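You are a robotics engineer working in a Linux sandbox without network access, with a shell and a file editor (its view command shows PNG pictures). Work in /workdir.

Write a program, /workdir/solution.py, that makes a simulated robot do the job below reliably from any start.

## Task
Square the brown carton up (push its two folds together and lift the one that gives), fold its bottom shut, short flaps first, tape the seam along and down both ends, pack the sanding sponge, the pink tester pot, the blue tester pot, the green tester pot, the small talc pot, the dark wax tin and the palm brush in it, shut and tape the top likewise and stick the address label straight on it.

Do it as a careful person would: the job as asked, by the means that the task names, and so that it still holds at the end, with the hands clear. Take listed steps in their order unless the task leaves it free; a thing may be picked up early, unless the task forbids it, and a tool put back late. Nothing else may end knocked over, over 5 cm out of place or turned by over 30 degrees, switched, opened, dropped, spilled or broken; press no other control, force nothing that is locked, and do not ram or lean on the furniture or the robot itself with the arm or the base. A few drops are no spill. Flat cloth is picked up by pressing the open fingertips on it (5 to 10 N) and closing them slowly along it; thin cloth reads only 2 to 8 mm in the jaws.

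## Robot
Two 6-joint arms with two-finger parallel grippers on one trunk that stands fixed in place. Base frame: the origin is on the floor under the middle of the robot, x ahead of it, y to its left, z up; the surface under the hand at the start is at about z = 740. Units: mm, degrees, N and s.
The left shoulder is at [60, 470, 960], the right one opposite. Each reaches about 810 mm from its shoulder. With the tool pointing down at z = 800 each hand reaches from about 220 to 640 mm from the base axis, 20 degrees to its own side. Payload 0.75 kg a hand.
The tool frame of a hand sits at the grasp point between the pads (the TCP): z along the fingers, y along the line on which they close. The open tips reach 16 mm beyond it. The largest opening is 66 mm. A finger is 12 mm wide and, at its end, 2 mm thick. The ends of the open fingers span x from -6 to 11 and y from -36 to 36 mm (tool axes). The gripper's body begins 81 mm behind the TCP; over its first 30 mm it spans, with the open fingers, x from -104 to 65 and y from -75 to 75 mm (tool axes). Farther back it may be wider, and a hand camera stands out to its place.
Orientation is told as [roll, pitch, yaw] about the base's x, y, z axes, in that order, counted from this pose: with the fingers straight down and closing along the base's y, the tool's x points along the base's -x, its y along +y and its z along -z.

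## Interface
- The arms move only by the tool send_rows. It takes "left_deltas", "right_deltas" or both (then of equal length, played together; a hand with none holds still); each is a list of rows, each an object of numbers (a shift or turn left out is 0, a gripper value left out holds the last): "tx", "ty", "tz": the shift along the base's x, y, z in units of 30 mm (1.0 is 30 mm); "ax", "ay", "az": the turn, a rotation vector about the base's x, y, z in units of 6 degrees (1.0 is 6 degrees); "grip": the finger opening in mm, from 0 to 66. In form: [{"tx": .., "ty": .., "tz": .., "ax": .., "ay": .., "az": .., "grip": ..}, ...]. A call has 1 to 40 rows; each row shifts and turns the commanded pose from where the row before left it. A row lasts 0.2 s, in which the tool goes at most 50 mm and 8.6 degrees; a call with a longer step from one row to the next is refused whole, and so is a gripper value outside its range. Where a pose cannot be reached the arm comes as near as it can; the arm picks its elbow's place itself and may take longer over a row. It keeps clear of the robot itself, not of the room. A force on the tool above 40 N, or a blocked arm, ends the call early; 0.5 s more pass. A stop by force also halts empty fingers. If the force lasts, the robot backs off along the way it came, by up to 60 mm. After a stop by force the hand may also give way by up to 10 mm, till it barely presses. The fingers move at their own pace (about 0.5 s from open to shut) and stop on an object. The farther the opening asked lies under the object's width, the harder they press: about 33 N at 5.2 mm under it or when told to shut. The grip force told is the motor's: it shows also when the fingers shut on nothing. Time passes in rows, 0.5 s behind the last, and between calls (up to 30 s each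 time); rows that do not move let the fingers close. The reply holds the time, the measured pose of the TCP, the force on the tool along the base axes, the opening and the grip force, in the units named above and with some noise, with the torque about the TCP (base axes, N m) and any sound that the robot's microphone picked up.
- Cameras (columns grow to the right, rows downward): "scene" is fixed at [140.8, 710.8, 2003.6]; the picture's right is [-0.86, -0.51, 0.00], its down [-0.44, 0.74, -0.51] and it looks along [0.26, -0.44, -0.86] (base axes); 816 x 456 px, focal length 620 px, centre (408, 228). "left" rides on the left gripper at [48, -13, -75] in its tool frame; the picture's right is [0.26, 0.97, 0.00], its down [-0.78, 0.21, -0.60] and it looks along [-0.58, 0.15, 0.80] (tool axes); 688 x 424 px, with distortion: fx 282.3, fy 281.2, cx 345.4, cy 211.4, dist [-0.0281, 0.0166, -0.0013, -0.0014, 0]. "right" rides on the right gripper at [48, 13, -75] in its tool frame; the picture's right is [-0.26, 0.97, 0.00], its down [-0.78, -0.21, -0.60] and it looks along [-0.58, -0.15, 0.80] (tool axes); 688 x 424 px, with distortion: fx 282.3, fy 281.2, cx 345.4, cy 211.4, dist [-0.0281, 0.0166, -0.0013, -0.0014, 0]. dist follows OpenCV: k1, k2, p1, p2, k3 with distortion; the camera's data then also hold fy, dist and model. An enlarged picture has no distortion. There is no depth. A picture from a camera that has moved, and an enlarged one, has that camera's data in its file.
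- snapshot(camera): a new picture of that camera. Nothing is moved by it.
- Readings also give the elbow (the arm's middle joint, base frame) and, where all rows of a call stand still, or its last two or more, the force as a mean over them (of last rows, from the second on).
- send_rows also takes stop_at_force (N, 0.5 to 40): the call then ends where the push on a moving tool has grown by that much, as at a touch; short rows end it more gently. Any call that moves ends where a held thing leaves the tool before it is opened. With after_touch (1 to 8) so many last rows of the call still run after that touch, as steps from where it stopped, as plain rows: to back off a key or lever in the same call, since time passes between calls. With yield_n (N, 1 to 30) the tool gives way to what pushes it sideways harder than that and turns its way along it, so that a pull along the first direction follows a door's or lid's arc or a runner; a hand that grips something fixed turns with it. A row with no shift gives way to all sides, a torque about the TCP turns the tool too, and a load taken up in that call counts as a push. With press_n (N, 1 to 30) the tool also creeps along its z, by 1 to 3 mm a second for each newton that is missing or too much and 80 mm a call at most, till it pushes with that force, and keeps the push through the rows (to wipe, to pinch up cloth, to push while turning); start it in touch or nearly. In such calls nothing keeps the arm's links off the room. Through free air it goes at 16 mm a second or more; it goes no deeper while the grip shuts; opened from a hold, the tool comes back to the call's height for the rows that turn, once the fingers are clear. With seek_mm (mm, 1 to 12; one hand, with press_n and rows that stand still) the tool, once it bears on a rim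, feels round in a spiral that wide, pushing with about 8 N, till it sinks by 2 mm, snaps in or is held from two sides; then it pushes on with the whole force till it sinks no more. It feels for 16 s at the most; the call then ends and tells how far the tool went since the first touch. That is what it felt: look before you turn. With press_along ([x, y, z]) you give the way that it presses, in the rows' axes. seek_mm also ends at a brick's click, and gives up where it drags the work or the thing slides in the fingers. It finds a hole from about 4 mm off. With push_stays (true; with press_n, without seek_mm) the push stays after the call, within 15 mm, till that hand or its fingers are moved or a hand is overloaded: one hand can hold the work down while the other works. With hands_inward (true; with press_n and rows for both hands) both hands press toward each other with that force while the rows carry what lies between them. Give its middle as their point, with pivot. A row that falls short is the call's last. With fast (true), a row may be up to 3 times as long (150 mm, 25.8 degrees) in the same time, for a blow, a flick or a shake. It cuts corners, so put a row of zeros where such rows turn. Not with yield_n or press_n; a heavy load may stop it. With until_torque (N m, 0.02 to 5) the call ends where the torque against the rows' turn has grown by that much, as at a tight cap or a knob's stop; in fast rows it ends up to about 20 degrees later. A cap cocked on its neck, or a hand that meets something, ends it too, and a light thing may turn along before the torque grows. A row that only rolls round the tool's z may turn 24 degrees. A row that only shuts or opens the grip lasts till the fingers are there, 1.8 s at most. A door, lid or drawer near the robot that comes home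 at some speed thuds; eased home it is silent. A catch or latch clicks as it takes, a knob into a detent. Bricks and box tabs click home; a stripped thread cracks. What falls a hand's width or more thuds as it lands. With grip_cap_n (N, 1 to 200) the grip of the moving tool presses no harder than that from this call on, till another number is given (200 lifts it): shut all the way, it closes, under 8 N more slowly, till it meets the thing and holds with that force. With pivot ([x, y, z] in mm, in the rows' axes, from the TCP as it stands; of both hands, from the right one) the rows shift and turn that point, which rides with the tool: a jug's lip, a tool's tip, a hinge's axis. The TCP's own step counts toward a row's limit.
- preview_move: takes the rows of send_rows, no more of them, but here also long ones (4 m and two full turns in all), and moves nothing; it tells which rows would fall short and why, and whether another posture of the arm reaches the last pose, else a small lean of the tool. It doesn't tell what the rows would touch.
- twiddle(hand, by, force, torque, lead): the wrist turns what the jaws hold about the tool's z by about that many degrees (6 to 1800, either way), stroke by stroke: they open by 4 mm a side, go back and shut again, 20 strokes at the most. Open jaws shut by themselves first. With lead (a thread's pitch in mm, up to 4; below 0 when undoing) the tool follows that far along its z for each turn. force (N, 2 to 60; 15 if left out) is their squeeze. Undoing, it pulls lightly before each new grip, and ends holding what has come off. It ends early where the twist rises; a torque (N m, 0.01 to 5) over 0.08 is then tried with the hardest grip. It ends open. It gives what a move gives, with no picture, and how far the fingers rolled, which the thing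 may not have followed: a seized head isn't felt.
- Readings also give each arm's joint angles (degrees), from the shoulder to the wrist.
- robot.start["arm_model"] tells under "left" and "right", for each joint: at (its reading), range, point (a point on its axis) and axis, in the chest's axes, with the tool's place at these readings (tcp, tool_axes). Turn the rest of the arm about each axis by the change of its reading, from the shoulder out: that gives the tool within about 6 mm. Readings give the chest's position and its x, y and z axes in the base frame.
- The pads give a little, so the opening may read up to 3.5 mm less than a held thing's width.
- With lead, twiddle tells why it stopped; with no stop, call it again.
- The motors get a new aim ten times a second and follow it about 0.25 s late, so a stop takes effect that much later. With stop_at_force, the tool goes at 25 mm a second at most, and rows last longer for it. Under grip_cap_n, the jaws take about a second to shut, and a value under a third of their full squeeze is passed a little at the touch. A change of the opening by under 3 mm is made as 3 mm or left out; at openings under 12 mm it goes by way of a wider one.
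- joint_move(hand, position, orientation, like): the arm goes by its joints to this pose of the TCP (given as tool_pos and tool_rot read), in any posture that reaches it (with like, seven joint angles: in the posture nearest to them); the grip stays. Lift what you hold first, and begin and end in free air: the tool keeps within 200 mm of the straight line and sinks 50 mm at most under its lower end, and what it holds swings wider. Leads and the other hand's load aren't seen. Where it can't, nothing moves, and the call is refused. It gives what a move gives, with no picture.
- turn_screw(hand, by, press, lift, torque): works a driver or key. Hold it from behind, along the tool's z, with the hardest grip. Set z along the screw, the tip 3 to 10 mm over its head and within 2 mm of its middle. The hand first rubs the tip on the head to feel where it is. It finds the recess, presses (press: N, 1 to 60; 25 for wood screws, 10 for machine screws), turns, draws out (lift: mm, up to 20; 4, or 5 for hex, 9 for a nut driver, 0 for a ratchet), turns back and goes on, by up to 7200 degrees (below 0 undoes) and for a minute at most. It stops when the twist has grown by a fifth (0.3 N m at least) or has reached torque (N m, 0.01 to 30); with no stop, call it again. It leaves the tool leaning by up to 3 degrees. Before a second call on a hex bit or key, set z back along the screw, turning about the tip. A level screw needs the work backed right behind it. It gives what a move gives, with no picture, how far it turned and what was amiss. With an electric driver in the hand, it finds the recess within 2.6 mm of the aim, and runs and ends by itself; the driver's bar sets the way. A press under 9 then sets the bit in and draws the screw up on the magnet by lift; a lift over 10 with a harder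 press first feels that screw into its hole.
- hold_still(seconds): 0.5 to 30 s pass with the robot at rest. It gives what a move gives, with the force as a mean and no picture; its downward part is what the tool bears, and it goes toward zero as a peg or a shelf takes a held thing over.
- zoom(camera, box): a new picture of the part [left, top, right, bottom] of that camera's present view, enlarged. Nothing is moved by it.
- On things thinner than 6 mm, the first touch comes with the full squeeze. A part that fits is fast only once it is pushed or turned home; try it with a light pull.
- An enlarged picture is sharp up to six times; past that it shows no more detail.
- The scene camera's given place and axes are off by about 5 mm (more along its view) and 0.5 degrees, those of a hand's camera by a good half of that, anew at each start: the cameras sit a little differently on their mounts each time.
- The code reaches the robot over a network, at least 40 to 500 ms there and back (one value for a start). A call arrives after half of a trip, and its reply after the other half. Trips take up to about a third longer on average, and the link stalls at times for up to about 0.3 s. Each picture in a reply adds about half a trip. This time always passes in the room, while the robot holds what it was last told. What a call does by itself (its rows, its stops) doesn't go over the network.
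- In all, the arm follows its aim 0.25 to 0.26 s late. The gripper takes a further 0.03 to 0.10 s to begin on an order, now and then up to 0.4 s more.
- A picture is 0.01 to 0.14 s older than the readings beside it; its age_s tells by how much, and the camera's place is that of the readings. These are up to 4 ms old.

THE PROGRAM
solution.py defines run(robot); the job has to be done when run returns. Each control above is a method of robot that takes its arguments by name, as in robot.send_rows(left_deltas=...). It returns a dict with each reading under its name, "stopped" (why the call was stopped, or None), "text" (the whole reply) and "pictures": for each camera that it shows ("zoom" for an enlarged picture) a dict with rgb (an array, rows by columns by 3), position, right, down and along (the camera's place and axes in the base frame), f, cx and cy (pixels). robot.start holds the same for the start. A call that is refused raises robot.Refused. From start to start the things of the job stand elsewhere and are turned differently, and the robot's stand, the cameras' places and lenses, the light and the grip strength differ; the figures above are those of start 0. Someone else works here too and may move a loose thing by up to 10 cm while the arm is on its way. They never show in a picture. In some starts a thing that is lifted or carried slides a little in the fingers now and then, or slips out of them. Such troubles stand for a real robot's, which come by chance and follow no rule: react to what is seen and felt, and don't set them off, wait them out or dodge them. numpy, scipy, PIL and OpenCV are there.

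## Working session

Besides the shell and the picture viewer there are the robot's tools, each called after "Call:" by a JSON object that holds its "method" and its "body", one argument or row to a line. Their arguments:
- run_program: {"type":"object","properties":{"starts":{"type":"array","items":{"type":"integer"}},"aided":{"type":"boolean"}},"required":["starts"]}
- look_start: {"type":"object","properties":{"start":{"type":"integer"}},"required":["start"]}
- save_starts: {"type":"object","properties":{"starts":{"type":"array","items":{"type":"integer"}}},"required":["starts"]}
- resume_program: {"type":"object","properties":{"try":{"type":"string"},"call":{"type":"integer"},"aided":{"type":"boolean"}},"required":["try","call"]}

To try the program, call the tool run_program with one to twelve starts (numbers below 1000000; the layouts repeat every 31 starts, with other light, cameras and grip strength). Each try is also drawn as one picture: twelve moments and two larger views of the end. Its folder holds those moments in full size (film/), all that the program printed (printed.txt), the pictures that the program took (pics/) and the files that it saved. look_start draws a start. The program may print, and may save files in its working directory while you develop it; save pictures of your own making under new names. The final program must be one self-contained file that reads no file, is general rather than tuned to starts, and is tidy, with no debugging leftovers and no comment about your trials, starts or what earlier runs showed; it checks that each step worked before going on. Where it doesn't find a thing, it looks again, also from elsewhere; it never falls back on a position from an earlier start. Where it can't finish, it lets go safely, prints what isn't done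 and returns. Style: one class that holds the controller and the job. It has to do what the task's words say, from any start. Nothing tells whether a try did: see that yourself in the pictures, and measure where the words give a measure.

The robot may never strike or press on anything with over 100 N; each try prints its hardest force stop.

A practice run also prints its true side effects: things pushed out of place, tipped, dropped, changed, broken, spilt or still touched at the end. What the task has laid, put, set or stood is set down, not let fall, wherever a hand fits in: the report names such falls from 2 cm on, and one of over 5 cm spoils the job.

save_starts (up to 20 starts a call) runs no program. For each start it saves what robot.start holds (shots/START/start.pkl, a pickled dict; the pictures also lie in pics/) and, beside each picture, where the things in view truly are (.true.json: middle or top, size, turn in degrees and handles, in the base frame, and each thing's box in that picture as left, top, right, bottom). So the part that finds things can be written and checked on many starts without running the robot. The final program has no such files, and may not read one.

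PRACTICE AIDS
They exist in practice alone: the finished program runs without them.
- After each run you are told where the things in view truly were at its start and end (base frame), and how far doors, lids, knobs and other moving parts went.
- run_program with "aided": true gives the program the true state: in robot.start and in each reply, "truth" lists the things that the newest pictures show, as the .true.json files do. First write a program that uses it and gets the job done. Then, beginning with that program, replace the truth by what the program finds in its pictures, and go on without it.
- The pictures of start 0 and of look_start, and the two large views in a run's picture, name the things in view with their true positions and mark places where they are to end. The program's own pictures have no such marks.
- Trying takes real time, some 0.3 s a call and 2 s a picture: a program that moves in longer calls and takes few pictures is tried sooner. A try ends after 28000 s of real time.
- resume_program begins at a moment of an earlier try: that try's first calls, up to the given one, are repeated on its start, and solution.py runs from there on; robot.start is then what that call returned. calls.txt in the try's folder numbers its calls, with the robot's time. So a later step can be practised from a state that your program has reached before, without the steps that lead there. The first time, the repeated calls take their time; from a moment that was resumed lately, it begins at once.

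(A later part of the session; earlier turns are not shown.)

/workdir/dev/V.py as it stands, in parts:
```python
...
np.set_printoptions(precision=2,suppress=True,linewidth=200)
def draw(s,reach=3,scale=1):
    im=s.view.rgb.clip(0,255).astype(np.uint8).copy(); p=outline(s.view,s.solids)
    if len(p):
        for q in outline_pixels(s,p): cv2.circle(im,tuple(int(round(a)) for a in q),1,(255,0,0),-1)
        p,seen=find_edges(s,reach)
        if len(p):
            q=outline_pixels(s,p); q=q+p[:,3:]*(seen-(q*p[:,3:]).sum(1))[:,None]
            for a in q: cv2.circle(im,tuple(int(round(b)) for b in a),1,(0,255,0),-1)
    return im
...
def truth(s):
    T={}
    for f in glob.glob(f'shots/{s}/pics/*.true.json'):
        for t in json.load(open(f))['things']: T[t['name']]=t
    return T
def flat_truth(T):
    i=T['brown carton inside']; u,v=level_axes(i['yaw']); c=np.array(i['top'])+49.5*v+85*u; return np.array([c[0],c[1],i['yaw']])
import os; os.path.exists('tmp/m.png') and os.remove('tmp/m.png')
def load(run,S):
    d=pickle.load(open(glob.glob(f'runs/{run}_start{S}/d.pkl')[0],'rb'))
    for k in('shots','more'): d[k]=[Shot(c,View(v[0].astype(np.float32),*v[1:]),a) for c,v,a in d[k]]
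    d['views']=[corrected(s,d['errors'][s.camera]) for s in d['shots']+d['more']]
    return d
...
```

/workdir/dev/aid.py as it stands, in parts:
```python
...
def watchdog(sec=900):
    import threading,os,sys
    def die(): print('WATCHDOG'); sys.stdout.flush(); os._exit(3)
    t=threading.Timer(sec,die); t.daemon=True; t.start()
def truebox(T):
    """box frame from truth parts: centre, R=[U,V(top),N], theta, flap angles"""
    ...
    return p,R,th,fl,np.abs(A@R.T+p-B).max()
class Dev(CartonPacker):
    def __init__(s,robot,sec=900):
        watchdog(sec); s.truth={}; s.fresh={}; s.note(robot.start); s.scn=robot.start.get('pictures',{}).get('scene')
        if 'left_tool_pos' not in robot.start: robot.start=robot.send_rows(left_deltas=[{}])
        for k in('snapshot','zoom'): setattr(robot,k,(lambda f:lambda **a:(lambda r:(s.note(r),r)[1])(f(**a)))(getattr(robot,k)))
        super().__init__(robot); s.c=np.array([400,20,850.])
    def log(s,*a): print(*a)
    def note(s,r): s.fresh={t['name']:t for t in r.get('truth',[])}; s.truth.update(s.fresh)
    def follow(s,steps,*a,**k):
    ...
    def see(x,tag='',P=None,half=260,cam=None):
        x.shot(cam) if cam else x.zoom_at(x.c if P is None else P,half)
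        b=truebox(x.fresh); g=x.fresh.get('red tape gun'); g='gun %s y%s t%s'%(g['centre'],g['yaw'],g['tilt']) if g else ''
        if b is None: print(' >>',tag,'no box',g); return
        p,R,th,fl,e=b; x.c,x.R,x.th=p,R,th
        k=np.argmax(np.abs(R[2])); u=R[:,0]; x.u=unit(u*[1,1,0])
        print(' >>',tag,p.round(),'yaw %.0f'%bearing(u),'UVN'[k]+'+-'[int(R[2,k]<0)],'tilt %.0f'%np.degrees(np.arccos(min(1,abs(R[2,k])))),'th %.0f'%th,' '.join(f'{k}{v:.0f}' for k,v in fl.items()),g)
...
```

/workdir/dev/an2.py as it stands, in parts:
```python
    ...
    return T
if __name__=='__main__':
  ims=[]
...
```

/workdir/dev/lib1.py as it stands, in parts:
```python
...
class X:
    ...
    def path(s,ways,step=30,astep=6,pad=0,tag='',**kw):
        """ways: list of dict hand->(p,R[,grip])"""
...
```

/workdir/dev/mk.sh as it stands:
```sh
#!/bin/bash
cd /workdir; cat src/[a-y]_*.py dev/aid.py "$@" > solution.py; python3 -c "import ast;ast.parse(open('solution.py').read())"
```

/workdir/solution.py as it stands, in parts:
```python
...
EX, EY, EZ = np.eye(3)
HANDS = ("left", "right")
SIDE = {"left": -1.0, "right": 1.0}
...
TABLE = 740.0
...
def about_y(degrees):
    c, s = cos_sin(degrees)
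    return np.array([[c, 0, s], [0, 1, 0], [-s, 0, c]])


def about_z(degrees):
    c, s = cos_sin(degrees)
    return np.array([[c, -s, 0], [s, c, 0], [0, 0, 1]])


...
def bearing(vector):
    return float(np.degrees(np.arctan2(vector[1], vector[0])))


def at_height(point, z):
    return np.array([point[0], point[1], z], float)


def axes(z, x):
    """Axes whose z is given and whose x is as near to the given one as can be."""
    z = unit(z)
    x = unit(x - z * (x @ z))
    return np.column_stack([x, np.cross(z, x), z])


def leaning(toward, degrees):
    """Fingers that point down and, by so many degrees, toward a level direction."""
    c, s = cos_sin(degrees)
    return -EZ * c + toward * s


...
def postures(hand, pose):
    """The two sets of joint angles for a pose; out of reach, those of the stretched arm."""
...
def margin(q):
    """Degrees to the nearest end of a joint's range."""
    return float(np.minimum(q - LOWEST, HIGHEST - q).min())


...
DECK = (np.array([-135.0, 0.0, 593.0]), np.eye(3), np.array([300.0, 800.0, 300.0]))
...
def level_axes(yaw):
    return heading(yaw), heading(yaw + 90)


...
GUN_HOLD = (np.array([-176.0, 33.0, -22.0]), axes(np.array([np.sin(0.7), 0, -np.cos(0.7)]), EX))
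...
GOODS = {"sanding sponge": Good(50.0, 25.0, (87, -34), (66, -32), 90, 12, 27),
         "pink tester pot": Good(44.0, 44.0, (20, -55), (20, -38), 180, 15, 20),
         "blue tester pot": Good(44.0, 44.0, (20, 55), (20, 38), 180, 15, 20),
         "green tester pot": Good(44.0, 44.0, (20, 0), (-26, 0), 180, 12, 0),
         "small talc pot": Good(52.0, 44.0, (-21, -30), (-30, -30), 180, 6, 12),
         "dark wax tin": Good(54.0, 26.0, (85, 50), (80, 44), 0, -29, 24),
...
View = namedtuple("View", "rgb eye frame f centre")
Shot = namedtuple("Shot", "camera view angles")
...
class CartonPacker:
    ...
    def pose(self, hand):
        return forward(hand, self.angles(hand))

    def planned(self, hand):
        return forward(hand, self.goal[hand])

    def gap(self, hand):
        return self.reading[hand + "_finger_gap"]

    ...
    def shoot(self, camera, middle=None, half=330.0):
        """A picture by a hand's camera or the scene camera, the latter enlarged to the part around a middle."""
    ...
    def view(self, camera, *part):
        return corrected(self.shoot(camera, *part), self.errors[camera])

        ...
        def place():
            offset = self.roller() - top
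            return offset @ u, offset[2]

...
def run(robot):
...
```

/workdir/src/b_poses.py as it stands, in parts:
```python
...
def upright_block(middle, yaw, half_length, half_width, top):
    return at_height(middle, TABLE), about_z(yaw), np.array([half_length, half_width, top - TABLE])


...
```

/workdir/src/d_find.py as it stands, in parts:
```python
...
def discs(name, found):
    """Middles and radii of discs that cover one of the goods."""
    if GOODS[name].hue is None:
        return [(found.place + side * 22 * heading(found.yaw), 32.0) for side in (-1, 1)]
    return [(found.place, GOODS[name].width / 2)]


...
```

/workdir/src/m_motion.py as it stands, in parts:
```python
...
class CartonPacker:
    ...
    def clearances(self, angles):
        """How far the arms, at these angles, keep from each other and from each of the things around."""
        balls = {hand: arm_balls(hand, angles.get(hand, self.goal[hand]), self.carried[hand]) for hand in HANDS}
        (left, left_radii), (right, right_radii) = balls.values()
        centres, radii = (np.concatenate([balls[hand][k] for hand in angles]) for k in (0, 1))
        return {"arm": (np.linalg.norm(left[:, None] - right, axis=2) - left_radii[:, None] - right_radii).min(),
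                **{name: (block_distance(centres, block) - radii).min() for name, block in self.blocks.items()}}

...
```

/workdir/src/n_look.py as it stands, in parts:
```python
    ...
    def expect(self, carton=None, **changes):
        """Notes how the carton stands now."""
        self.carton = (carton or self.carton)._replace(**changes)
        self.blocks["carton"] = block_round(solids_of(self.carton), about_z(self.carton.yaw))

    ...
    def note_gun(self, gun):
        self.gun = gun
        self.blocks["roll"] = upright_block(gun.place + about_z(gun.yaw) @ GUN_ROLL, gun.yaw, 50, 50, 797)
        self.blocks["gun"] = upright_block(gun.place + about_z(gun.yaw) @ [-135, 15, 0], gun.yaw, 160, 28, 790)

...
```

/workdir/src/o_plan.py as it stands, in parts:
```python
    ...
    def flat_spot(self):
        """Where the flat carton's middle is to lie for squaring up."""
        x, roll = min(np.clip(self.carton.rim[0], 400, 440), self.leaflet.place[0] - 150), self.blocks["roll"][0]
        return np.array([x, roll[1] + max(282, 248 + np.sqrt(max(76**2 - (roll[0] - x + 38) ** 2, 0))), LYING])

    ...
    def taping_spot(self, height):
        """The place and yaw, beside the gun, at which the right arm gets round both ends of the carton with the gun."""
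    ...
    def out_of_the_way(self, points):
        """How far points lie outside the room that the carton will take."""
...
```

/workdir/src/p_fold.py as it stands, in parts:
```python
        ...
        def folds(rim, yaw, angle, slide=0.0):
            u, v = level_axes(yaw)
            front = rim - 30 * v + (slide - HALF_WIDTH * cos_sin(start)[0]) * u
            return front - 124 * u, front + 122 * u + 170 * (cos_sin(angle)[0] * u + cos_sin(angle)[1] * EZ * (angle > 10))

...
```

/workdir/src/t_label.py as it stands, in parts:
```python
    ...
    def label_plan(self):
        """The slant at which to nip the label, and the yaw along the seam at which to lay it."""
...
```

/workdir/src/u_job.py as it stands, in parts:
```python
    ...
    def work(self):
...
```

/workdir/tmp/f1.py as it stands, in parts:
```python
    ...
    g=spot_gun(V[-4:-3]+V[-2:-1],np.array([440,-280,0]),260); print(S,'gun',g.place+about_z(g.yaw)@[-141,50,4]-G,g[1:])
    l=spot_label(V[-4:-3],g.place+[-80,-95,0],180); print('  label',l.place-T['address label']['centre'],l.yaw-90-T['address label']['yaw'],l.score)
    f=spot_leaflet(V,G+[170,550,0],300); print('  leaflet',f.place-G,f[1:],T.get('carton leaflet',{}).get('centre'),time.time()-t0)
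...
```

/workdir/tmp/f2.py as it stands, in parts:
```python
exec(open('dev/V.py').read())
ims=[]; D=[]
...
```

```bash
cd /workdir; mv dev/aid.py dev/aid_old.py
python3 - <<'E'
old=open('dev/aid_old.py').read()
head=old[:old.index('class Dev(')]
open('dev/aid.py','w').write(head+'''
import base64,io,traceback
LOG=open('log.txt','w')
def pack_view(v): return (cv2.imencode('.jpg',v.rgb.clip(0,255).astype(np.uint8)[...,::-1],[1,93])[1].tobytes(),*v[1:])
class Dev(CartonPacker):
    SEE=True; FIRST=0; LAST=99; BASE=0
    def __init__(s,robot,sec=3000,states=None):
        watchdog(sec); s.truth={}; s.fresh={}; s.note(robot.start); s.calls=0; s.t0=time.time(); s.nv=0; s.off=np.zeros(3); s.npic=0
        def wrapped(k,f):
            def g(**a):
                s.calls+=1; r=f(**a)
                if k in('snapshot','zoom'): s.note(r); s.npic+=1
                for l in r.get('text','').split('\\n'):
                    if l.startswith('heard'): s.dev_log('  ~',l)
                if r.get('stopped') and 'stop_at_force' not in a: s.dev_log('  !! stopped',r['stopped'][:150])
                return r
            return g
        for k in('snapshot','zoom','send_rows','hold_still'): setattr(robot,k,wrapped(k,getattr(robot,k)))
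        if states:
            st=min(pickle.loads(base64.b64decode(states)),key=lambda st:abs(st['T']-robot.start['time_s']))
            s.__dict__.update(st); s.robot=robot; s.t0=time.time(); s.npic=0
            s.overview=Shot('scene',View(np.zeros((456,816,3),np.float32),*st['overview']),None)
            s.carton=Carton(*s.carton); s.gun,s.label,s.leaflet=(Found(*k) for k in (s.gun,s.label,s.leaflet)); s.goods={k:Found(*v) for k,v in s.goods.items()}
        else: super().__init__(robot); s.number=0
    def dev_mark(s,tag):
        if s.bench is None: return
        st={k:v for k,v in s.__dict__.items() if k not in('robot','fresh')}; st['set_down']=None
        st.update(overview=tuple(s.overview.view[1:]),reading={k:v for k,v in s.reading.items() if k not in('pictures','truth')},T=s.reading['time_s'],
                  carton=tuple(s.carton),gun=tuple(s.gun),label=tuple(s.label),leaflet=tuple(s.leaflet),goods={k:tuple(v) for k,v in s.goods.items()})
        pickle.dump(st,open(f'state_{tag}.pkl','wb'))
    def dev_skip(s,number,what):
        if number<s.FIRST or number>s.LAST: return True
        s.number=number; s.dev_log(f'=== {number} {what}: call {s.calls} real {time.time()-s.t0:.0f} cpu {time.process_time():.0f}'); s.dev_mark(number); return False
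    def take_gun(s): s.dev_log('--- gun: call',s.calls); s.dev_mark(f'{s.number}g'); super().take_gun()
    def let_go(s): s.dev_log('!! LET GO',traceback.format_exc().strip().split('\\n')[-1][:150],[f.name for f in traceback.extract_tb(__import__('sys').exc_info()[2])][1:]); super().let_go()
    def dev_log(s,*a): print('%4.0f'%s.reading['time_s'],*[round(k,2) if isinstance(k,float) else k for k in a],file=LOG,flush=True)
    def note(s,r): s.fresh={t['name']:t for t in r.get('truth',[])}; s.truth.update(s.fresh); s.recent=(getattr(s,'recent',[])+[s.fresh])[-3:]
    def rows_for(s,steps,rest):
        for h in steps[0]:
            m=min(steps,key=lambda e:margin(e[h][0]))[h][0]
            if margin(m)<0: s.dev_log('  !! limit',h,m,[f.name for f in traceback.extract_stack()[-6:-2]])
        return super().rows_for(steps,rest)
    def dev_route(s,room,route,start,wanted):
        if room<-8:
            worst=min(((d-w,n) for a,b in zip([start]+route,route) for share in np.linspace(.1,1,10) for (n,d),w in zip(s.clearances({h:a[h]+(b[h]-a[h])*share for h in a}).items(),wanted)))
            s.dev_log('  !! route',*worst,list(start),[f.name for f in traceback.extract_stack()[-5:-2]])
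    def boxtext(s,T):
        b=truebox(T)
        if b is None: return 'no box'
        p,R,th,fl,e=b; k=np.argmax(np.abs(R[2]))
        return f"{(p+s.off).round()} yaw {bearing(R[:,0]):.0f} {'UVN'[k]}{'+-'[int(R[2,k]<0)]} tilt {np.degrees(np.arccos(min(1,abs(R[2,k])))):.0f} th {th:.0f} "+' '.join(f'{k}{v:.0f}' for k,v in fl.items() if abs(v)>2.5)
    def dev_see(s,tag,P=None,half=260):
        if not s.SEE: return
        s.shoot('scene',s.carton.rim if P is None and s.carton else np.array([400,0,800.]) if P is None else P,half); s.dev_log(f' >> {tag} p{s.npic}',s.boxtext(s.fresh))
    def keep(s,tag,views,**more):
        s.nv+=1; pickle.dump(dict(views=[pack_view(v) for v in views],truth={k:v for r in s.recent for k,v in r.items()},off=s.off,**more),open(f'v{s.nv:03d}_{tag}.pkl','wb'))
    def dev_carton(s,tag,views,guesses,c,share):
        s.keep(tag,views,guesses=[tuple(g) for g in guesses],got=tuple(c)); T={k:v for r in s.recent for k,v in r.items()}
        s.dev_log(f' {tag} v{s.nv} {c.rim[:2].round()} {c.yaw:.0f} sk {c.skew:.0f}',c.folds.round() if c.rim[2]>741 else '',f'sh {share:.2f} |',s.boxtext(T))
    def calibrate(s,c):
        r=super().calibrate(c); b=truebox(s.fresh)
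        if r and b: s.off=at_height(s.carton.rim-b[0],0); s.dev_log('offset',s.off,'yaw',s.carton.yaw-bearing(b[1][:,0]))
        return r
    def dev_found(s,what,f):
        t=s.truth.get({'tape gun':'red tape gun','label':'address label'}.get(what,what)); p=f.place+(about_z(f.yaw)@[-141,50,0] if what=='tape gun' else 0)
        s.dev_log(f' {what} {f.place[:2].round()} {f.yaw:.0f} sc {f.score:.2f}',*(['err',(p-t['centre']-s.off)[:2].round(),t['yaw'] if what not in GOODS or 'spon' in what else ''] if t else []))
    def dev_rep(s,tag,*hs):
        s.dev_log(' .',tag,*[f"{h[0]} {s.pose(h)[0].round()} err {(s.pose(h)[0]-s.planned(h)[0]).round()} F {np.round(s.reading[h+'_contact_force'])} gap {s.gap(h)}" for h in hs or HANDS])
    def dev_gauge(s,views,values,shares): s.keep('gauge',views,pose=s.pose('right')); s.dev_log(' gauge',values,shares)
    def dev_gun(s,tag):
        top=s.carton.rim+3.5*EZ; B=about_z(s.carton.yaw); tip,R=s.pose('right'); G=R@s.gun_hold[1].T; P=tip+R@s.lever['right']; tp,Rp=s.planned('right'); Pp=tp+Rp@s.lever['right']; t={}
        if s.SEE and tag in('gauged','50','below','down','off'): s.shoot('scene',top,230); t=s.fresh.get('red tape gun',{})
        s.dev_log(f' {tag} roller',((P-top)@B).round(),'err',((P-Pp)@B).round(),'F',(s.reading['right_contact_force']@B).round(),*([f'p{s.npic} c',(G.T@(t['centre']+s.off-P)-[-141,50,-2]).round(),'tilt',round(t['tilt']-np.degrees(np.arccos(G[2,2]))),s.boxtext(s.fresh)] if t else []))
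    def dev_contents(s):
        if not s.SEE: return
        s.shoot('scene',s.carton.rim,200); u,v=level_axes(s.carton.yaw); c=s.carton.rim-s.off
        s.dev_log(f'  in p{s.npic}:',*[f"{k.split()[0]}({(t['centre']-c)@u:.0f},{(t['centre']-c)@v:.0f},{t['centre'][2]:.0f} t{t['tilt']}"+(f" y{t['yaw']}" if 'sponge' in k else '')+')' for k,t in s.truth.items() if k in GOODS and k not in s.goods])
''')
open('dev/mk.py','w').write('''"""mk.py [last=N] [see=0] [from=run_start:tag,...] [exp=file]"""
import sys,glob,pickle,base64,ast
a=dict(k.split('=') for k in sys.argv[1:]); src=''.join(open(f).read() for f in sorted(glob.glob('src/[a-y]_*.py')))+open('dev/aid.py').read()
states=None
if 'from' in a:
    S=[pickle.load(open('runs/%s/state_%s.pkl'%tuple(k.split(':')),'rb')) for k in a['from'].split(',')]; states=base64.b64encode(pickle.dumps(S)).decode()
    print([(k,s['calls']) for k,s in zip(a['from'].split(','),S)])
src+=f"\\nSTATES={states!r}\\nDev.LAST={a.get('last',99)}; Dev.SEE={a.get('see',1)}\\n"
src+=open(a['exp']).read() if 'exp' in a else "def run(robot):\\n    x=Dev(robot,%s,STATES); x.FIRST=x.number; x.work(); x.dev_log('END real',time.time()-x.t0)\\n"%a.get('sec',3600)
ast.parse(src); open('solution.py','w').write(src)
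''')
E
cat > tmp/plan.py <<'E'
import sys,glob,time; sys.path.insert(0,'dev')
exec(open('dev/V.py').read().split('def draw')[0].replace('[a-l]','[a-y]')); import json
def truth(s):
    T={}
    for f in glob.glob(f'shots/{s}/pics/*.true.json'):
        for t in json.load(open(f))['things']: T[t['name']]=t
    return T
class P(CartonPacker):
    def __init__(s,S):
        T=truth(S); s.goal={h:postures(h,(np.array([280.0,-SIDE[h]*620,1090.0]),axes(leaning(EX,15),-EX)))[0] for h in HANDS}; s.carried={h:[] for h in HANDS}; s.gun_hold=GUN_HOLD
        s.blocks={"deck":DECK}; G=np.array(T['red tape gun']['centre'],float) if 'red tape gun' in T else at_height(T['address label']['centre'],769)+[-58,139,0]
        s.note_gun(Found(at_height(G+[141,-45,0],771),2,1)); roll=s.blocks['roll'][0]
        s.label=Found(np.array(T['address label']['centre'],float),0,1); s.blocks["feeder"]=upright_block(s.label.place+25*EX,0,65,60,815)
        foot=at_height(G+[170,550,0],TABLE); slope=about_y(27); s.leaflet=Found(foot,0,1)
        s.bench=np.array([[roll[0]-248,roll[1]+50],[foot[0],roll[1]+820]]); s.blocks["leaflet"]=(foot+slope@[100,290,150],slope,np.array([100,500,150.0]))
        s.blocks["sill"]=upright_block(roll+427*EX,0,200,1200,815); s.blocks["back"]=upright_block(roll+517*EX,0,200,1200,2000)
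        s.goods={k:Found(at_height(T[k]['centre'],TABLE+GOODS[k].height),T[k]['yaw'],1) for k in GOODS if k in T}
        i=T['brown carton inside']; u,v=level_axes(i['yaw']); s.expect(Carton(at_height(np.array(i['top'])+49.5*v+85*u,LYING),i['yaw'],2,np.zeros(4))); s.G=G; s.has='red tape gun' in T
    def dev_log(s,*a): s.said=a
if __name__=='__main__':
  for S in range(20):
    p=P(S); t=time.time(); n=[k.split()[0] for k in p.goods if min(p.out_of_the_way(m[None])[0]-r for m,r in discs(k,p.goods[k]))<0]
    out=[S,p.has,p.G[:2],'flat',p.carton.rim[:2].round(),p.flat_spot()[:2].round(),n]
    p.goods={}
    for H in (INVERTED,UPRIGHT): sp,yaw=p.taping_spot(H); out.append(np.round(p.said[1:]))
    p.expect(Carton(sp,yaw,90,np.full(4,90.))); p.label_plan(); print(*out,np.round([*p.said[1],p.said[2]]),round(time.time()-t,1))
E
timeout 550 python3 tmp/plan.py
```

```text
0 False [ 513. -322.] flat [475. -44.] [440. -29.] ['sanding', 'palm'] [420. -50. -35.  31.] [420. -90. -40.   5.] [-15. -40.  22.] 1.4
1 False [ 378. -373.] flat [408. -74.] [398. -56.] ['blue'] [370. -70. -35.  34.] [420. -90. -40.   5.] [ 20. 140. -12.] 1.1
2 False [ 393. -373.] flat [362. -84.] [400. -71.] ['sanding'] [370. -70. -35.  36.] [420. -90. -40.   5.] [  0. -40.  -3.] 1.1
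3 False [ 413. -272.] flat [424.  24.] [424.  36.] ['blue', 'green'] [380. -20. -30.  30.] [420. -40. -40.   5.] [-35. -40.  -3.] 1.1
4 False [ 386. -324.] flat [367. -46.] [400. -13.] ['blue', 'dark'] [380. -50. -30.  38.] [420. -90. -40.   5.] [-10. -40.  -7.] 1.0
5 False [ 439. -227.] flat [421.  58.] [421.  66.] [] [370.   0. -25.  21.] [490. -20. -35.   5.] [-45. -35.  10.] 1.1
6 False [ 389. -378.] flat [320. -92.] [400. -70.] ['palm'] [370. -70. -35.  36.] [420. -90. -40.   5.] [  0. -40.  -5.] 1.1
7 False [ 414. -171.] flat [364. 117.] [400. 122.] ['green'] [350.  40. -25.   5.] [440.  40. -30.   4.] [-35. -30.  -3.] 0.8
8 False [ 414. -221.] flat [390.  61.] [400.  72.] ['small', 'palm'] [360.  10. -25.  21.] [490. -20. -35.   5.] [-35. -35.  -3.] 1.0
9 False [ 460. -230.] flat [431.  57.] [431.  63.] ['palm'] [360. -20. -30.  25.] [490. -20. -35.   5.] [-40. -35.  20.] 1.2
10 False [ 474. -282.] flat [407.  18.] [407.  11.] [] [390. -40. -30.  35.] [420. -40. -40.   5.] [ 20. 140.  20.] 1.4
11 False [ 472. -327.] flat [423. -57.] [423. -34.] ['sanding', 'blue'] [390. -50. -30.  37.] [420. -90. -40.   5.] [-15. -40.  20.] 1.6
12 False [ 486. -223.] flat [440.  55.] [440.  70.] ['blue'] [390. -10. -30.  24.] [450.   0. -30.   5.] [-20. -30.  22.] 1.1
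13 False [ 514. -221.] flat [496.  70.] [440.  72.] ['blue'] [410. -30. -30.  18.] [450.   0. -30.   5.] [-20. -30.  22.] 1.0
14 False [ 464. -221.] flat [446.  70.] [440.  72.] ['blue'] [370. -10. -30.  22.] [450.   0. -30.   5.] [-15. -30.  16.] 1.2
15 False [ 486. -233.] flat [431.  60.] [431.  60.] [] [390. -40. -35.  20.] [450.   0. -30.   5.] [-20. -30.  22.] 1.1
16 False [ 461. -326.] flat [458. -51.] [440. -33.] [] [380. -50. -30.  38.] [420. -90. -40.   5.] [-10. -40.  17.] 1.5
17 False [ 429. -275.] flat [328.  16.] [400.  18.] [] [370. -30. -30.  34.] [420. -40. -40.   5.] [-25. -40.   6.] 1.2
18 False [ 415. -329.] flat [425. -34.] [425. -22.] ['sanding'] [380. -50. -30.  38.] [420. -90. -40.   5.] [  0. -40.  -2.] 1.3
19 False [ 343. -274.] flat [301.  -1.] [363.  43.] ['sanding', 'pink', 'dark'] [390. -50. -30.  37.] [420. -90. -40.   5.] [ 45. 140. -29.] 0.8
```

```bash
cd /workdir; python3 dev/mk.py last=2 sec=1500
```

```text
(no output)
```

Call:
{"method": "run_program", "body": {
  "starts": [0,6,19,4],
  "aided": true
}}

```text
start 0: the program ran to its end; ended at 567 s after 301 calls; force stops 0; side effects: none; picture: runs/078_start0/film.png
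truly, at the start (base frame, mm): brown carton middle [466.0, 40.0, 742.0], turned -84.0 degrees; sanding sponge middle [517.0, 231.0, 752.0], turned -39.0 degrees; brown carton inside top [417.0, 35.0, 828.0], turned -84.0 degrees; pink tester pot middle [483.0, 456.0, 762.0], turned 118.0 degrees; blue tester pot middle [331.0, 322.0, 762.0], turned 44.0 degrees; green tester pot middle [592.0, 429.0, 762.0], turned -174.0 degrees; small talc pot middle [499.0, 344.0, 762.0], turned -23.0 degrees; dark wax tin middle [393.0, 428.0, 753.0], turned -122.0 degrees; palm brush middle [426.0, 249.0, 761.0], turned -180.0 degrees; address label middle [571.0, -461.0, 815.0], turned -91.0 degrees; brown carton left bottom flap middle [368.0, 64.0, 749.0], turned to 0.0 degrees (shut 90.0, open 0.0); brown carton front bottom flap middle [368.0, 29.0, 742.0], turned to 0.0 degrees (shut 90.0, open 0.0); brown carton left wall middle [462.0, 75.0, 749.0], turned to 2.0 degrees (shut 90.0, open 0.0); brown carton back bottom flap middle [387.0, -140.0, 752.0], turned to 0.0 degrees (shut 90.0, open 0.0); brown carton back wall middle [486.0, -129.0, 752.0], turned to 178.0 degrees (shut 90.0, open 0.0); brown carton left top flap middle [557.0, 86.0, 749.0], turned to 0.0 degrees (shut 90.0, open 0.0)
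truly, at the end (base frame, mm): brown carton middle [462.0, 60.0, 742.0], turned -90.0 degrees; sanding sponge middle [535.0, 261.0, 752.0], turned 24.0 degrees; brown carton inside top [412.0, 60.0, 828.0], turned -90.0 degrees; pink tester pot middle [483.0, 456.0, 762.0], turned 118.0 degrees; blue tester pot middle [331.0, 322.0, 762.0], turned 44.0 degrees; green tester pot middle [592.0, 429.0, 762.0], turned -174.0 degrees; small talc pot middle [499.0, 344.0, 762.0], turned -23.0 degrees; dark wax tin middle [393.0, 428.0, 753.0], turned -122.0 degrees; palm brush middle [399.0, 344.0, 761.0], turned 179.0 degrees; address label middle [571.0, -461.0, 815.0], turned -91.0 degrees; cross rail middle [512.0, 580.0, 746.0], turned 0.0 degrees; drying board middle [512.0, 690.0, 747.0], turned -90.0 degrees; cross rail middle [512.0, 524.0, 746.0], turned 0.0 degrees; rose apron middle [545.0, 690.0, 766.0], turned -90.0 degrees
truly, parts that move: brown carton left bottom flap turns from 90 (shut) to 0 (open) degrees: 0 at the start, 0 to 0.1 on the way, 0.1 at the end; brown carton front bottom flap turns from 90 (shut) to 0 (open) degrees: 0 at the start, 0 to 0.1 on the way, 0 at the end; brown carton left wall turns from 90 (shut) to 0 (open) degrees: 2 at the start, 2 to 2.9 on the way, 2 at the end; brown carton back bottom flap turns from 90 (shut) to 0 (open) degrees: 0 at the start, 0 to 0.1 on the way, 0.1 at the end; brown carton back wall turns from 90 (shut) to 0 (open) degrees: 178 at the start, 177.1 to 178 on the way, 178 at the end; brown carton left top flap turns from 90 (shut) to 0 (open) degrees: 0 at the start, 0 to 0 on the way, 0 at the end; brown carton back top flap turns from 90 (shut) to 0 (open) degrees: 0 at the start, 0 to 0 on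 the way, 0 at the end; brown carton front top flap turns from 90 (shut) to 0 (open) degrees: 0 at the start, 0 to 0.2 on the way, 0.2 at the end
Trouble: the sanding sponge is not in the hand
Trouble: stopped in row 4 (right hand): the arm was blocked (hand on something outside); the commanded pose is now the measured one
Trouble: stopped in row 2 (left hand): the arm was blocked (hand on something outside); the commanded pose is now the measured one
Not done: square the carton up; stand it bottom up; crease the bottom's short flaps; shut and tape the bottom; turn the carton over; spread the top's flaps; pack the sanding sponge; pack the pink tester pot; pack the blue tester pot; pack the green tester pot; pack the small talc pot; pack the dark wax tin; pack the palm brush; make room for the flaps; shut and tape the top; stick the label on

start 6: the program did not end by itself; ended at 1500 s after 652 calls; force stops 2, the hardest at 41 N; side effects: none; picture: runs/078_start6/film.png
truly, at the start (base frame, mm): sanding sponge middle [463.0, 418.0, 752.0], turned 6.0 degrees; brown carton inside top [242.0, -32.0, 828.0], turned -68.0 degrees; pink tester pot middle [306.0, 299.0, 762.0], turned 102.0 degrees; blue tester pot middle [436.0, 298.0, 762.0], turned -174.0 degrees; green tester pot middle [267.0, 189.0, 762.0], turned -129.0 degrees; small talc pot middle [331.0, 371.0, 762.0], turned 175.0 degrees; dark wax tin middle [218.0, 309.0, 753.0], turned -44.0 degrees; palm brush middle [396.0, 178.0, 761.0], turned -45.0 degrees; address label middle [447.0, -517.0, 815.0], turned -94.0 degrees; brown carton left top flap middle [362.0, 55.0, 749.0], turned to 0.0 degrees (shut 90.0, open 0.0); brown carton front top flap middle [379.0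, 24.0, 742.0], turned to 0.0 degrees (shut 90.0, open 0.0); brown carton left wall middle [274.0, 19.0, 749.0], turned to 2.0 degrees (shut 90.0, open 0.0); brown carton left bottom flap middle [186.0, -17.0, 749.0], turned to 0.0 degrees (shut 90.0, open 0.0); brown carton back top flap middle [444.0, -133.0, 752.0], turned to 0.0 degrees (shut 90.0, open 0.0); brown carton back wall middle [353.0, -170.0, 752.0], turned to 178.0 degrees (shut 90.0, open 0.0); cross rail middle [362.0, 474.0, 746.0], turned 0.0 degrees
truly, at the end (base frame, mm): sanding sponge middle [463.0, 418.0, 752.0], turned 6.0 degrees; brown carton inside top [245.0, -34.0, 828.0], turned -68.0 degrees; pink tester pot middle [306.0, 299.0, 762.0], turned 102.0 degrees; blue tester pot middle [436.0, 298.0, 762.0], turned -174.0 degrees; green tester pot middle [267.0, 189.0, 762.0], turned -129.0 degrees; small talc pot middle [331.0, 371.0, 762.0], turned 175.0 degrees; dark wax tin middle [218.0, 309.0, 753.0], turned -44.0 degrees; palm brush middle [346.0, 228.0, 761.0], turned -15.0 degrees; address label middle [447.0, -517.0, 815.0], turned -94.0 degrees; brown carton left wall middle [278.0, 17.0, 749.0], turned to 2.0 degrees (shut 90.0, open 0.0); brown carton right wall middle [369.0, -205.0, 745.0], turned to 2.0 degrees (shut 90.0, open 0.0); brown carton back wall middle [356.0, -172.0, 752.0], turned to 178.0 degrees (shut 90.0, open 0.0); brown carton left bottom flap middle [190.0, -19.0, 749.0], turned to -0.1 degrees (shut 90.0, open 0.0); brown carton right bottom flap middle [282.0, -241.0, 745.0], turned to 0.2 degrees (shut 90.0, open 0.0); brown carton left top flap middle [365.0, 53.0, 749.0], turned to 0.1 degrees (shut 90.0, open 0.0); brown carton right top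 flap middle [457.0, -169.0, 745.0], turned to 0.2 degrees (shut 90.0, open 0.0)
truly, parts that move: brown carton left top flap turns from 90 (shut) to 0 (open) degrees: 0 at the start, 0 to 0.1 on the way, 0.1 at the end; brown carton front top flap turns from 90 (shut) to 0 (open) degrees: 0 at the start, 0 to 0.2 on the way, 0.2 at the end; brown carton left wall turns from 90 (shut) to 0 (open) degrees: 2 at the start, 2 to 2 on the way, 2 at the end; brown carton left bottom flap turns from 90 (shut) to 0 (open) degrees: 0 at the start, -0.1 to 0 on the way, -0.1 at the end; brown carton back top flap turns from 90 (shut) to 0 (open) degrees: 0 at the start, 0 to 0 on the way, 0 at the end; brown carton back wall turns from 90 (shut) to 0 (open) degrees: 178 at the start, 178 to 178 on the way, 178 at the end; brown carton front bottom flap turns from 90 (shut) to 0 (open) degrees: 0 at the start, 0 to 0.4 on the way, 0.4 at the end; brown carton back bottom flap turns from 90 (shut) to 0 (open) degrees: 0 at the start, 0 to 0 on the way, -0 at the end
Trouble: the palm brush is not to be seen
Trouble: the flat carton is not to be seen
Trouble: stopped in row 4 (right hand): the force on the tool passed its limit at 40 N (the readings are from after the stop); the commanded pose is now the measured one
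Trouble: stopped in row 4 (right hand): the force on the tool passed its limit at 41 N (the readings are from after the stop); the commanded pose is now the measured one
WATCHDOG

start 19: the program did not end by itself; ended at 1516 s after 620 calls; force stops 0; side effects: none; picture: runs/078_start19/film.png
truly, at the start (base frame, mm): sanding sponge middle [485.0, 250.0, 752.0], turned -97.0 degrees; brown carton inside top [230.0, 67.0, 828.0], turned -74.0 degrees; pink tester pot middle [224.0, 267.0, 762.0], turned 93.0 degrees; blue tester pot middle [309.0, 405.0, 762.0], turned 76.0 degrees; green tester pot middle [542.0, -66.0, 762.0], turned -38.0 degrees; small talc pot middle [223.0, 360.0, 762.0], turned -171.0 degrees; dark wax tin middle [324.0, 304.0, 753.0], turned 54.0 degrees; palm brush middle [411.0, 349.0, 761.0], turned -129.0 degrees; address label middle [401.0, -413.0, 815.0], turned -95.0 degrees; brown carton back wall middle [325.0, -82.0, 752.0], turned to 178.0 degrees (shut 90.0, open 0.0); brown carton back top flap middle [420.0, -54.0, 752.0], turned to 0.0 degrees (shut 90.0, open 0.0); brown carton front top flap middle [373.0, 109.0, 742.0], turned to 0.0 degrees (shut 90.0, open 0.0); brown carton left top flap middle [359.0, 142.0, 749.0], turned to 0.0 degrees (shut 90.0, open 0.0); brown carton left wall middle [268.0, 115.0, 749.0], turned to 2.0 degrees (shut 90.0, open 0.0); brown carton back bottom flap middle [231.0, -109.0, 752.0], turned to 0.0 degrees (shut 90.0, open 0.0); brown carton front bottom flap middle [183.0, 54.0, 742.0], turned to 0.0 degrees (shut 90.0, open 0.0)
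truly, at the end (base frame, mm): brown carton middle [278.0, 81.0, 742.0], turned -74.0 degrees; sanding sponge middle [485.0, 250.0, 752.0], turned -97.0 degrees; brown carton inside top [230.0, 67.0, 828.0], turned -74.0 degrees; pink tester pot middle [224.0, 267.0, 762.0], turned 93.0 degrees; blue tester pot middle [309.0, 405.0, 762.0], turned 76.0 degrees; green tester pot middle [542.0, -66.0, 762.0], turned -38.0 degrees; small talc pot middle [223.0, 360.0, 762.0], turned -171.0 degrees; dark wax tin middle [324.0, 304.0, 753.0], turned 54.0 degrees; palm brush middle [411.0, 349.0, 761.0], turned -129.0 degrees; address label middle [401.0, -413.0, 815.0], turned -95.0 degrees; brown carton left wall middle [268.0, 115.0, 749.0], turned to 2.0 degrees (shut 90.0, open 0.0); brown carton left bottom flap middle [177.0, 88.0, 749.0], turned to 0.0 degrees (shut 90.0, open 0.0); brown carton left top flap middle [359.0, 142.0, 749.0], turned to 0.0 degrees (shut 90.0, open 0.0); brown carton front bottom flap middle [183.0, 54.0, 742.0], turned to 0.0 degrees (shut 90.0, open 0.0); brown carton front top flap middle [373.0, 109.0, 742.0], turned to 0.0 degrees (shut 90.0, open 0.0); brown carton back wall middle [325.0, -82.0, 752.0], turned to 178.0 degrees (shut 90.0, open 0.0)
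truly, parts that move: brown carton back wall turns from 90 (shut) to 0 (open) degrees: 178 at the start, 178 to 178 on the way, 178 at the end; brown carton back top flap turns from 90 (shut) to 0 (open) degrees: 0 at the start, 0 to 0 on the way, 0 at the end; brown carton front top flap turns from 90 (shut) to 0 (open) degrees: 0 at the start, 0 to 0 on the way, 0 at the end; brown carton left top flap turns from 90 (shut) to 0 (open) degrees: 0 at the start, 0 to 0 on the way, 0 at the end; brown carton left wall turns from 90 (shut) to 0 (open) degrees: 2 at the start, 2 to 2 on the way, 2 at the end; brown carton back bottom flap turns from 90 (shut) to 0 (open) degrees: 0 at the start, 0 to 0 on the way, 0 at the end; brown carton front bottom flap turns from 90 (shut) to 0 (open) degrees: 0 at the start, 0 to 0 on the way, 0 at the end; brown carton left bottom flap turns from 90 (shut) to 0 (open) degrees: 0 at the start, 0 to 0 on the way, 0 at the end
Trouble: the flat carton is not to be seen
Trouble: the flat carton is not to be seen
WATCHDOG

start 4: the program ran to its end; ended at 647 s after 295 calls; force stops 3, the hardest at 41 N; side effects: none; picture: runs/078_start4/film.png
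truly, at the start (base frame, mm): sanding sponge middle [475.0, 435.0, 752.0], turned 151.0 degrees; brown carton inside top [297.0, 23.0, 828.0], turned -75.0 degrees; pink tester pot middle [547.0, 264.0, 762.0], turned -83.0 degrees; blue tester pot middle [547.0, 151.0, 762.0], turned 158.0 degrees; green tester pot middle [325.0, 410.0, 762.0], turned -167.0 degrees; small talc pot middle [248.0, 285.0, 762.0], turned 22.0 degrees; dark wax tin middle [356.0, 255.0, 753.0], turned -67.0 degrees; palm brush middle [450.0, 240.0, 761.0], turned -112.0 degrees; address label middle [444.0, -463.0, 815.0], turned -89.0 degrees; brown carton left wall middle [335.0, 70.0, 749.0], turned to 2.0 degrees (shut 90.0, open 0.0); brown carton left top flap middle [427.0, 95.0, 749.0], turned to 0.0 degrees (shut 90.0, open 0.0); brown carton left bottom flap middle [244.0, 44.0, 749.0], turned to 0.0 degrees (shut 90.0, open 0.0); brown carton front top flap middle [440.0, 62.0, 742.0], turned to 0.0 degrees (shut 90.0, open 0.0); brown carton front bottom flap middle [249.0, 10.0, 742.0], turned to 0.0 degrees (shut 90.0, open 0.0); brown carton back wall middle [390.0, -128.0, 752.0], turned to 178.0 degrees (shut 90.0, open 0.0); brown carton back top flap middle [485.0, -102.0, 752.0], turned to 0.0 degrees (shut 90.0, open 0.0)
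truly, at the end (base frame, mm): brown carton middle [404.0, 53.0, 742.0], turned -89.0 degrees; sanding sponge middle [475.0, 435.0, 752.0], turned 151.0 degrees; brown carton inside top [355.0, 52.0, 828.0], turned -89.0 degrees; pink tester pot middle [547.0, 264.0, 762.0], turned -83.0 degrees; blue tester pot middle [399.0, 361.0, 762.0], turned 159.0 degrees; green tester pot middle [325.0, 410.0, 762.0], turned -167.0 degrees; small talc pot middle [248.0, 285.0, 762.0], turned 22.0 degrees; dark wax tin middle [345.0, 268.0, 753.0], turned -69.0 degrees; palm brush middle [450.0, 240.0, 761.0], turned -112.0 degrees; address label middle [444.0, -463.0, 815.0], turned -89.0 degrees; rose apron middle [305.0, 690.0, 766.0], turned -90.0 degrees; rose apron middle [375.0, 690.0, 766.0], turned -90.0 degrees; cross rail middle [412.0, 580.0, 746.0], turned 0.0 degrees; rose apron middle [445.0, 690.0, 766.0], turned -90.0 degrees; drying board middle [412.0, 690.0, 747.0], turned -90.0 degrees; cross rail middle [412.0, 524.0, 746.0], turned 0.0 degrees
truly, parts that move: brown carton left wall turns from 90 (shut) to 0 (open) degrees: 2 at the start, 2 to 2 on the way, 2 at the end; brown carton left top flap turns from 90 (shut) to 0 (open) degrees: 0 at the start, 0 to 0 on the way, -0 at the end; brown carton left bottom flap turns from 90 (shut) to 0 (open) degrees: 0 at the start, 0 to 0 on the way, 0 at the end; brown carton front top flap turns from 90 (shut) to 0 (open) degrees: 0 at the start, 0 to 0.1 on the way, 0.1 at the end; brown carton front bottom flap turns from 90 (shut) to 0 (open) degrees: 0 at the start, 0 to 0.1 on the way, 0.1 at the end; brown carton back wall turns from 90 (shut) to 0 (open) degrees: 178 at the start, 178 to 178 on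 the way, 178 at the end; brown carton back top flap turns from 90 (shut) to 0 (open) degrees: 0 at the start, 0 to 0 on the way, 0 at the end; brown carton back bottom flap turns from 90 (shut) to 0 (open) degrees: 0 at the start, 0 to 0 on the way, 0 at the end
Trouble: stopped in row 4 (left hand): the force on the tool passed its limit at 41 N (the readings are from after the stop); the commanded pose is now the measured one
Trouble: stopped in row 5 (left hand): the force on the tool passed its limit at 40 N (the readings are from after the stop); the commanded pose is now the measured one
Trouble: stopped in row 4 (right hand): the force on the tool passed its limit at 40 N (the readings are from after the stop); the commanded pose is now the measured one
Not done: square the carton up; stand it bottom up; crease the bottom's short flaps; shut and tape the bottom; turn the carton over; spread the top's flaps; pack the sanding sponge; pack the pink tester pot; pack the blue tester pot; pack the green tester pot; pack the small talc pot; pack the dark wax tin; pack the palm brush; make room for the flaps; shut and tape the top; stick the label on
```

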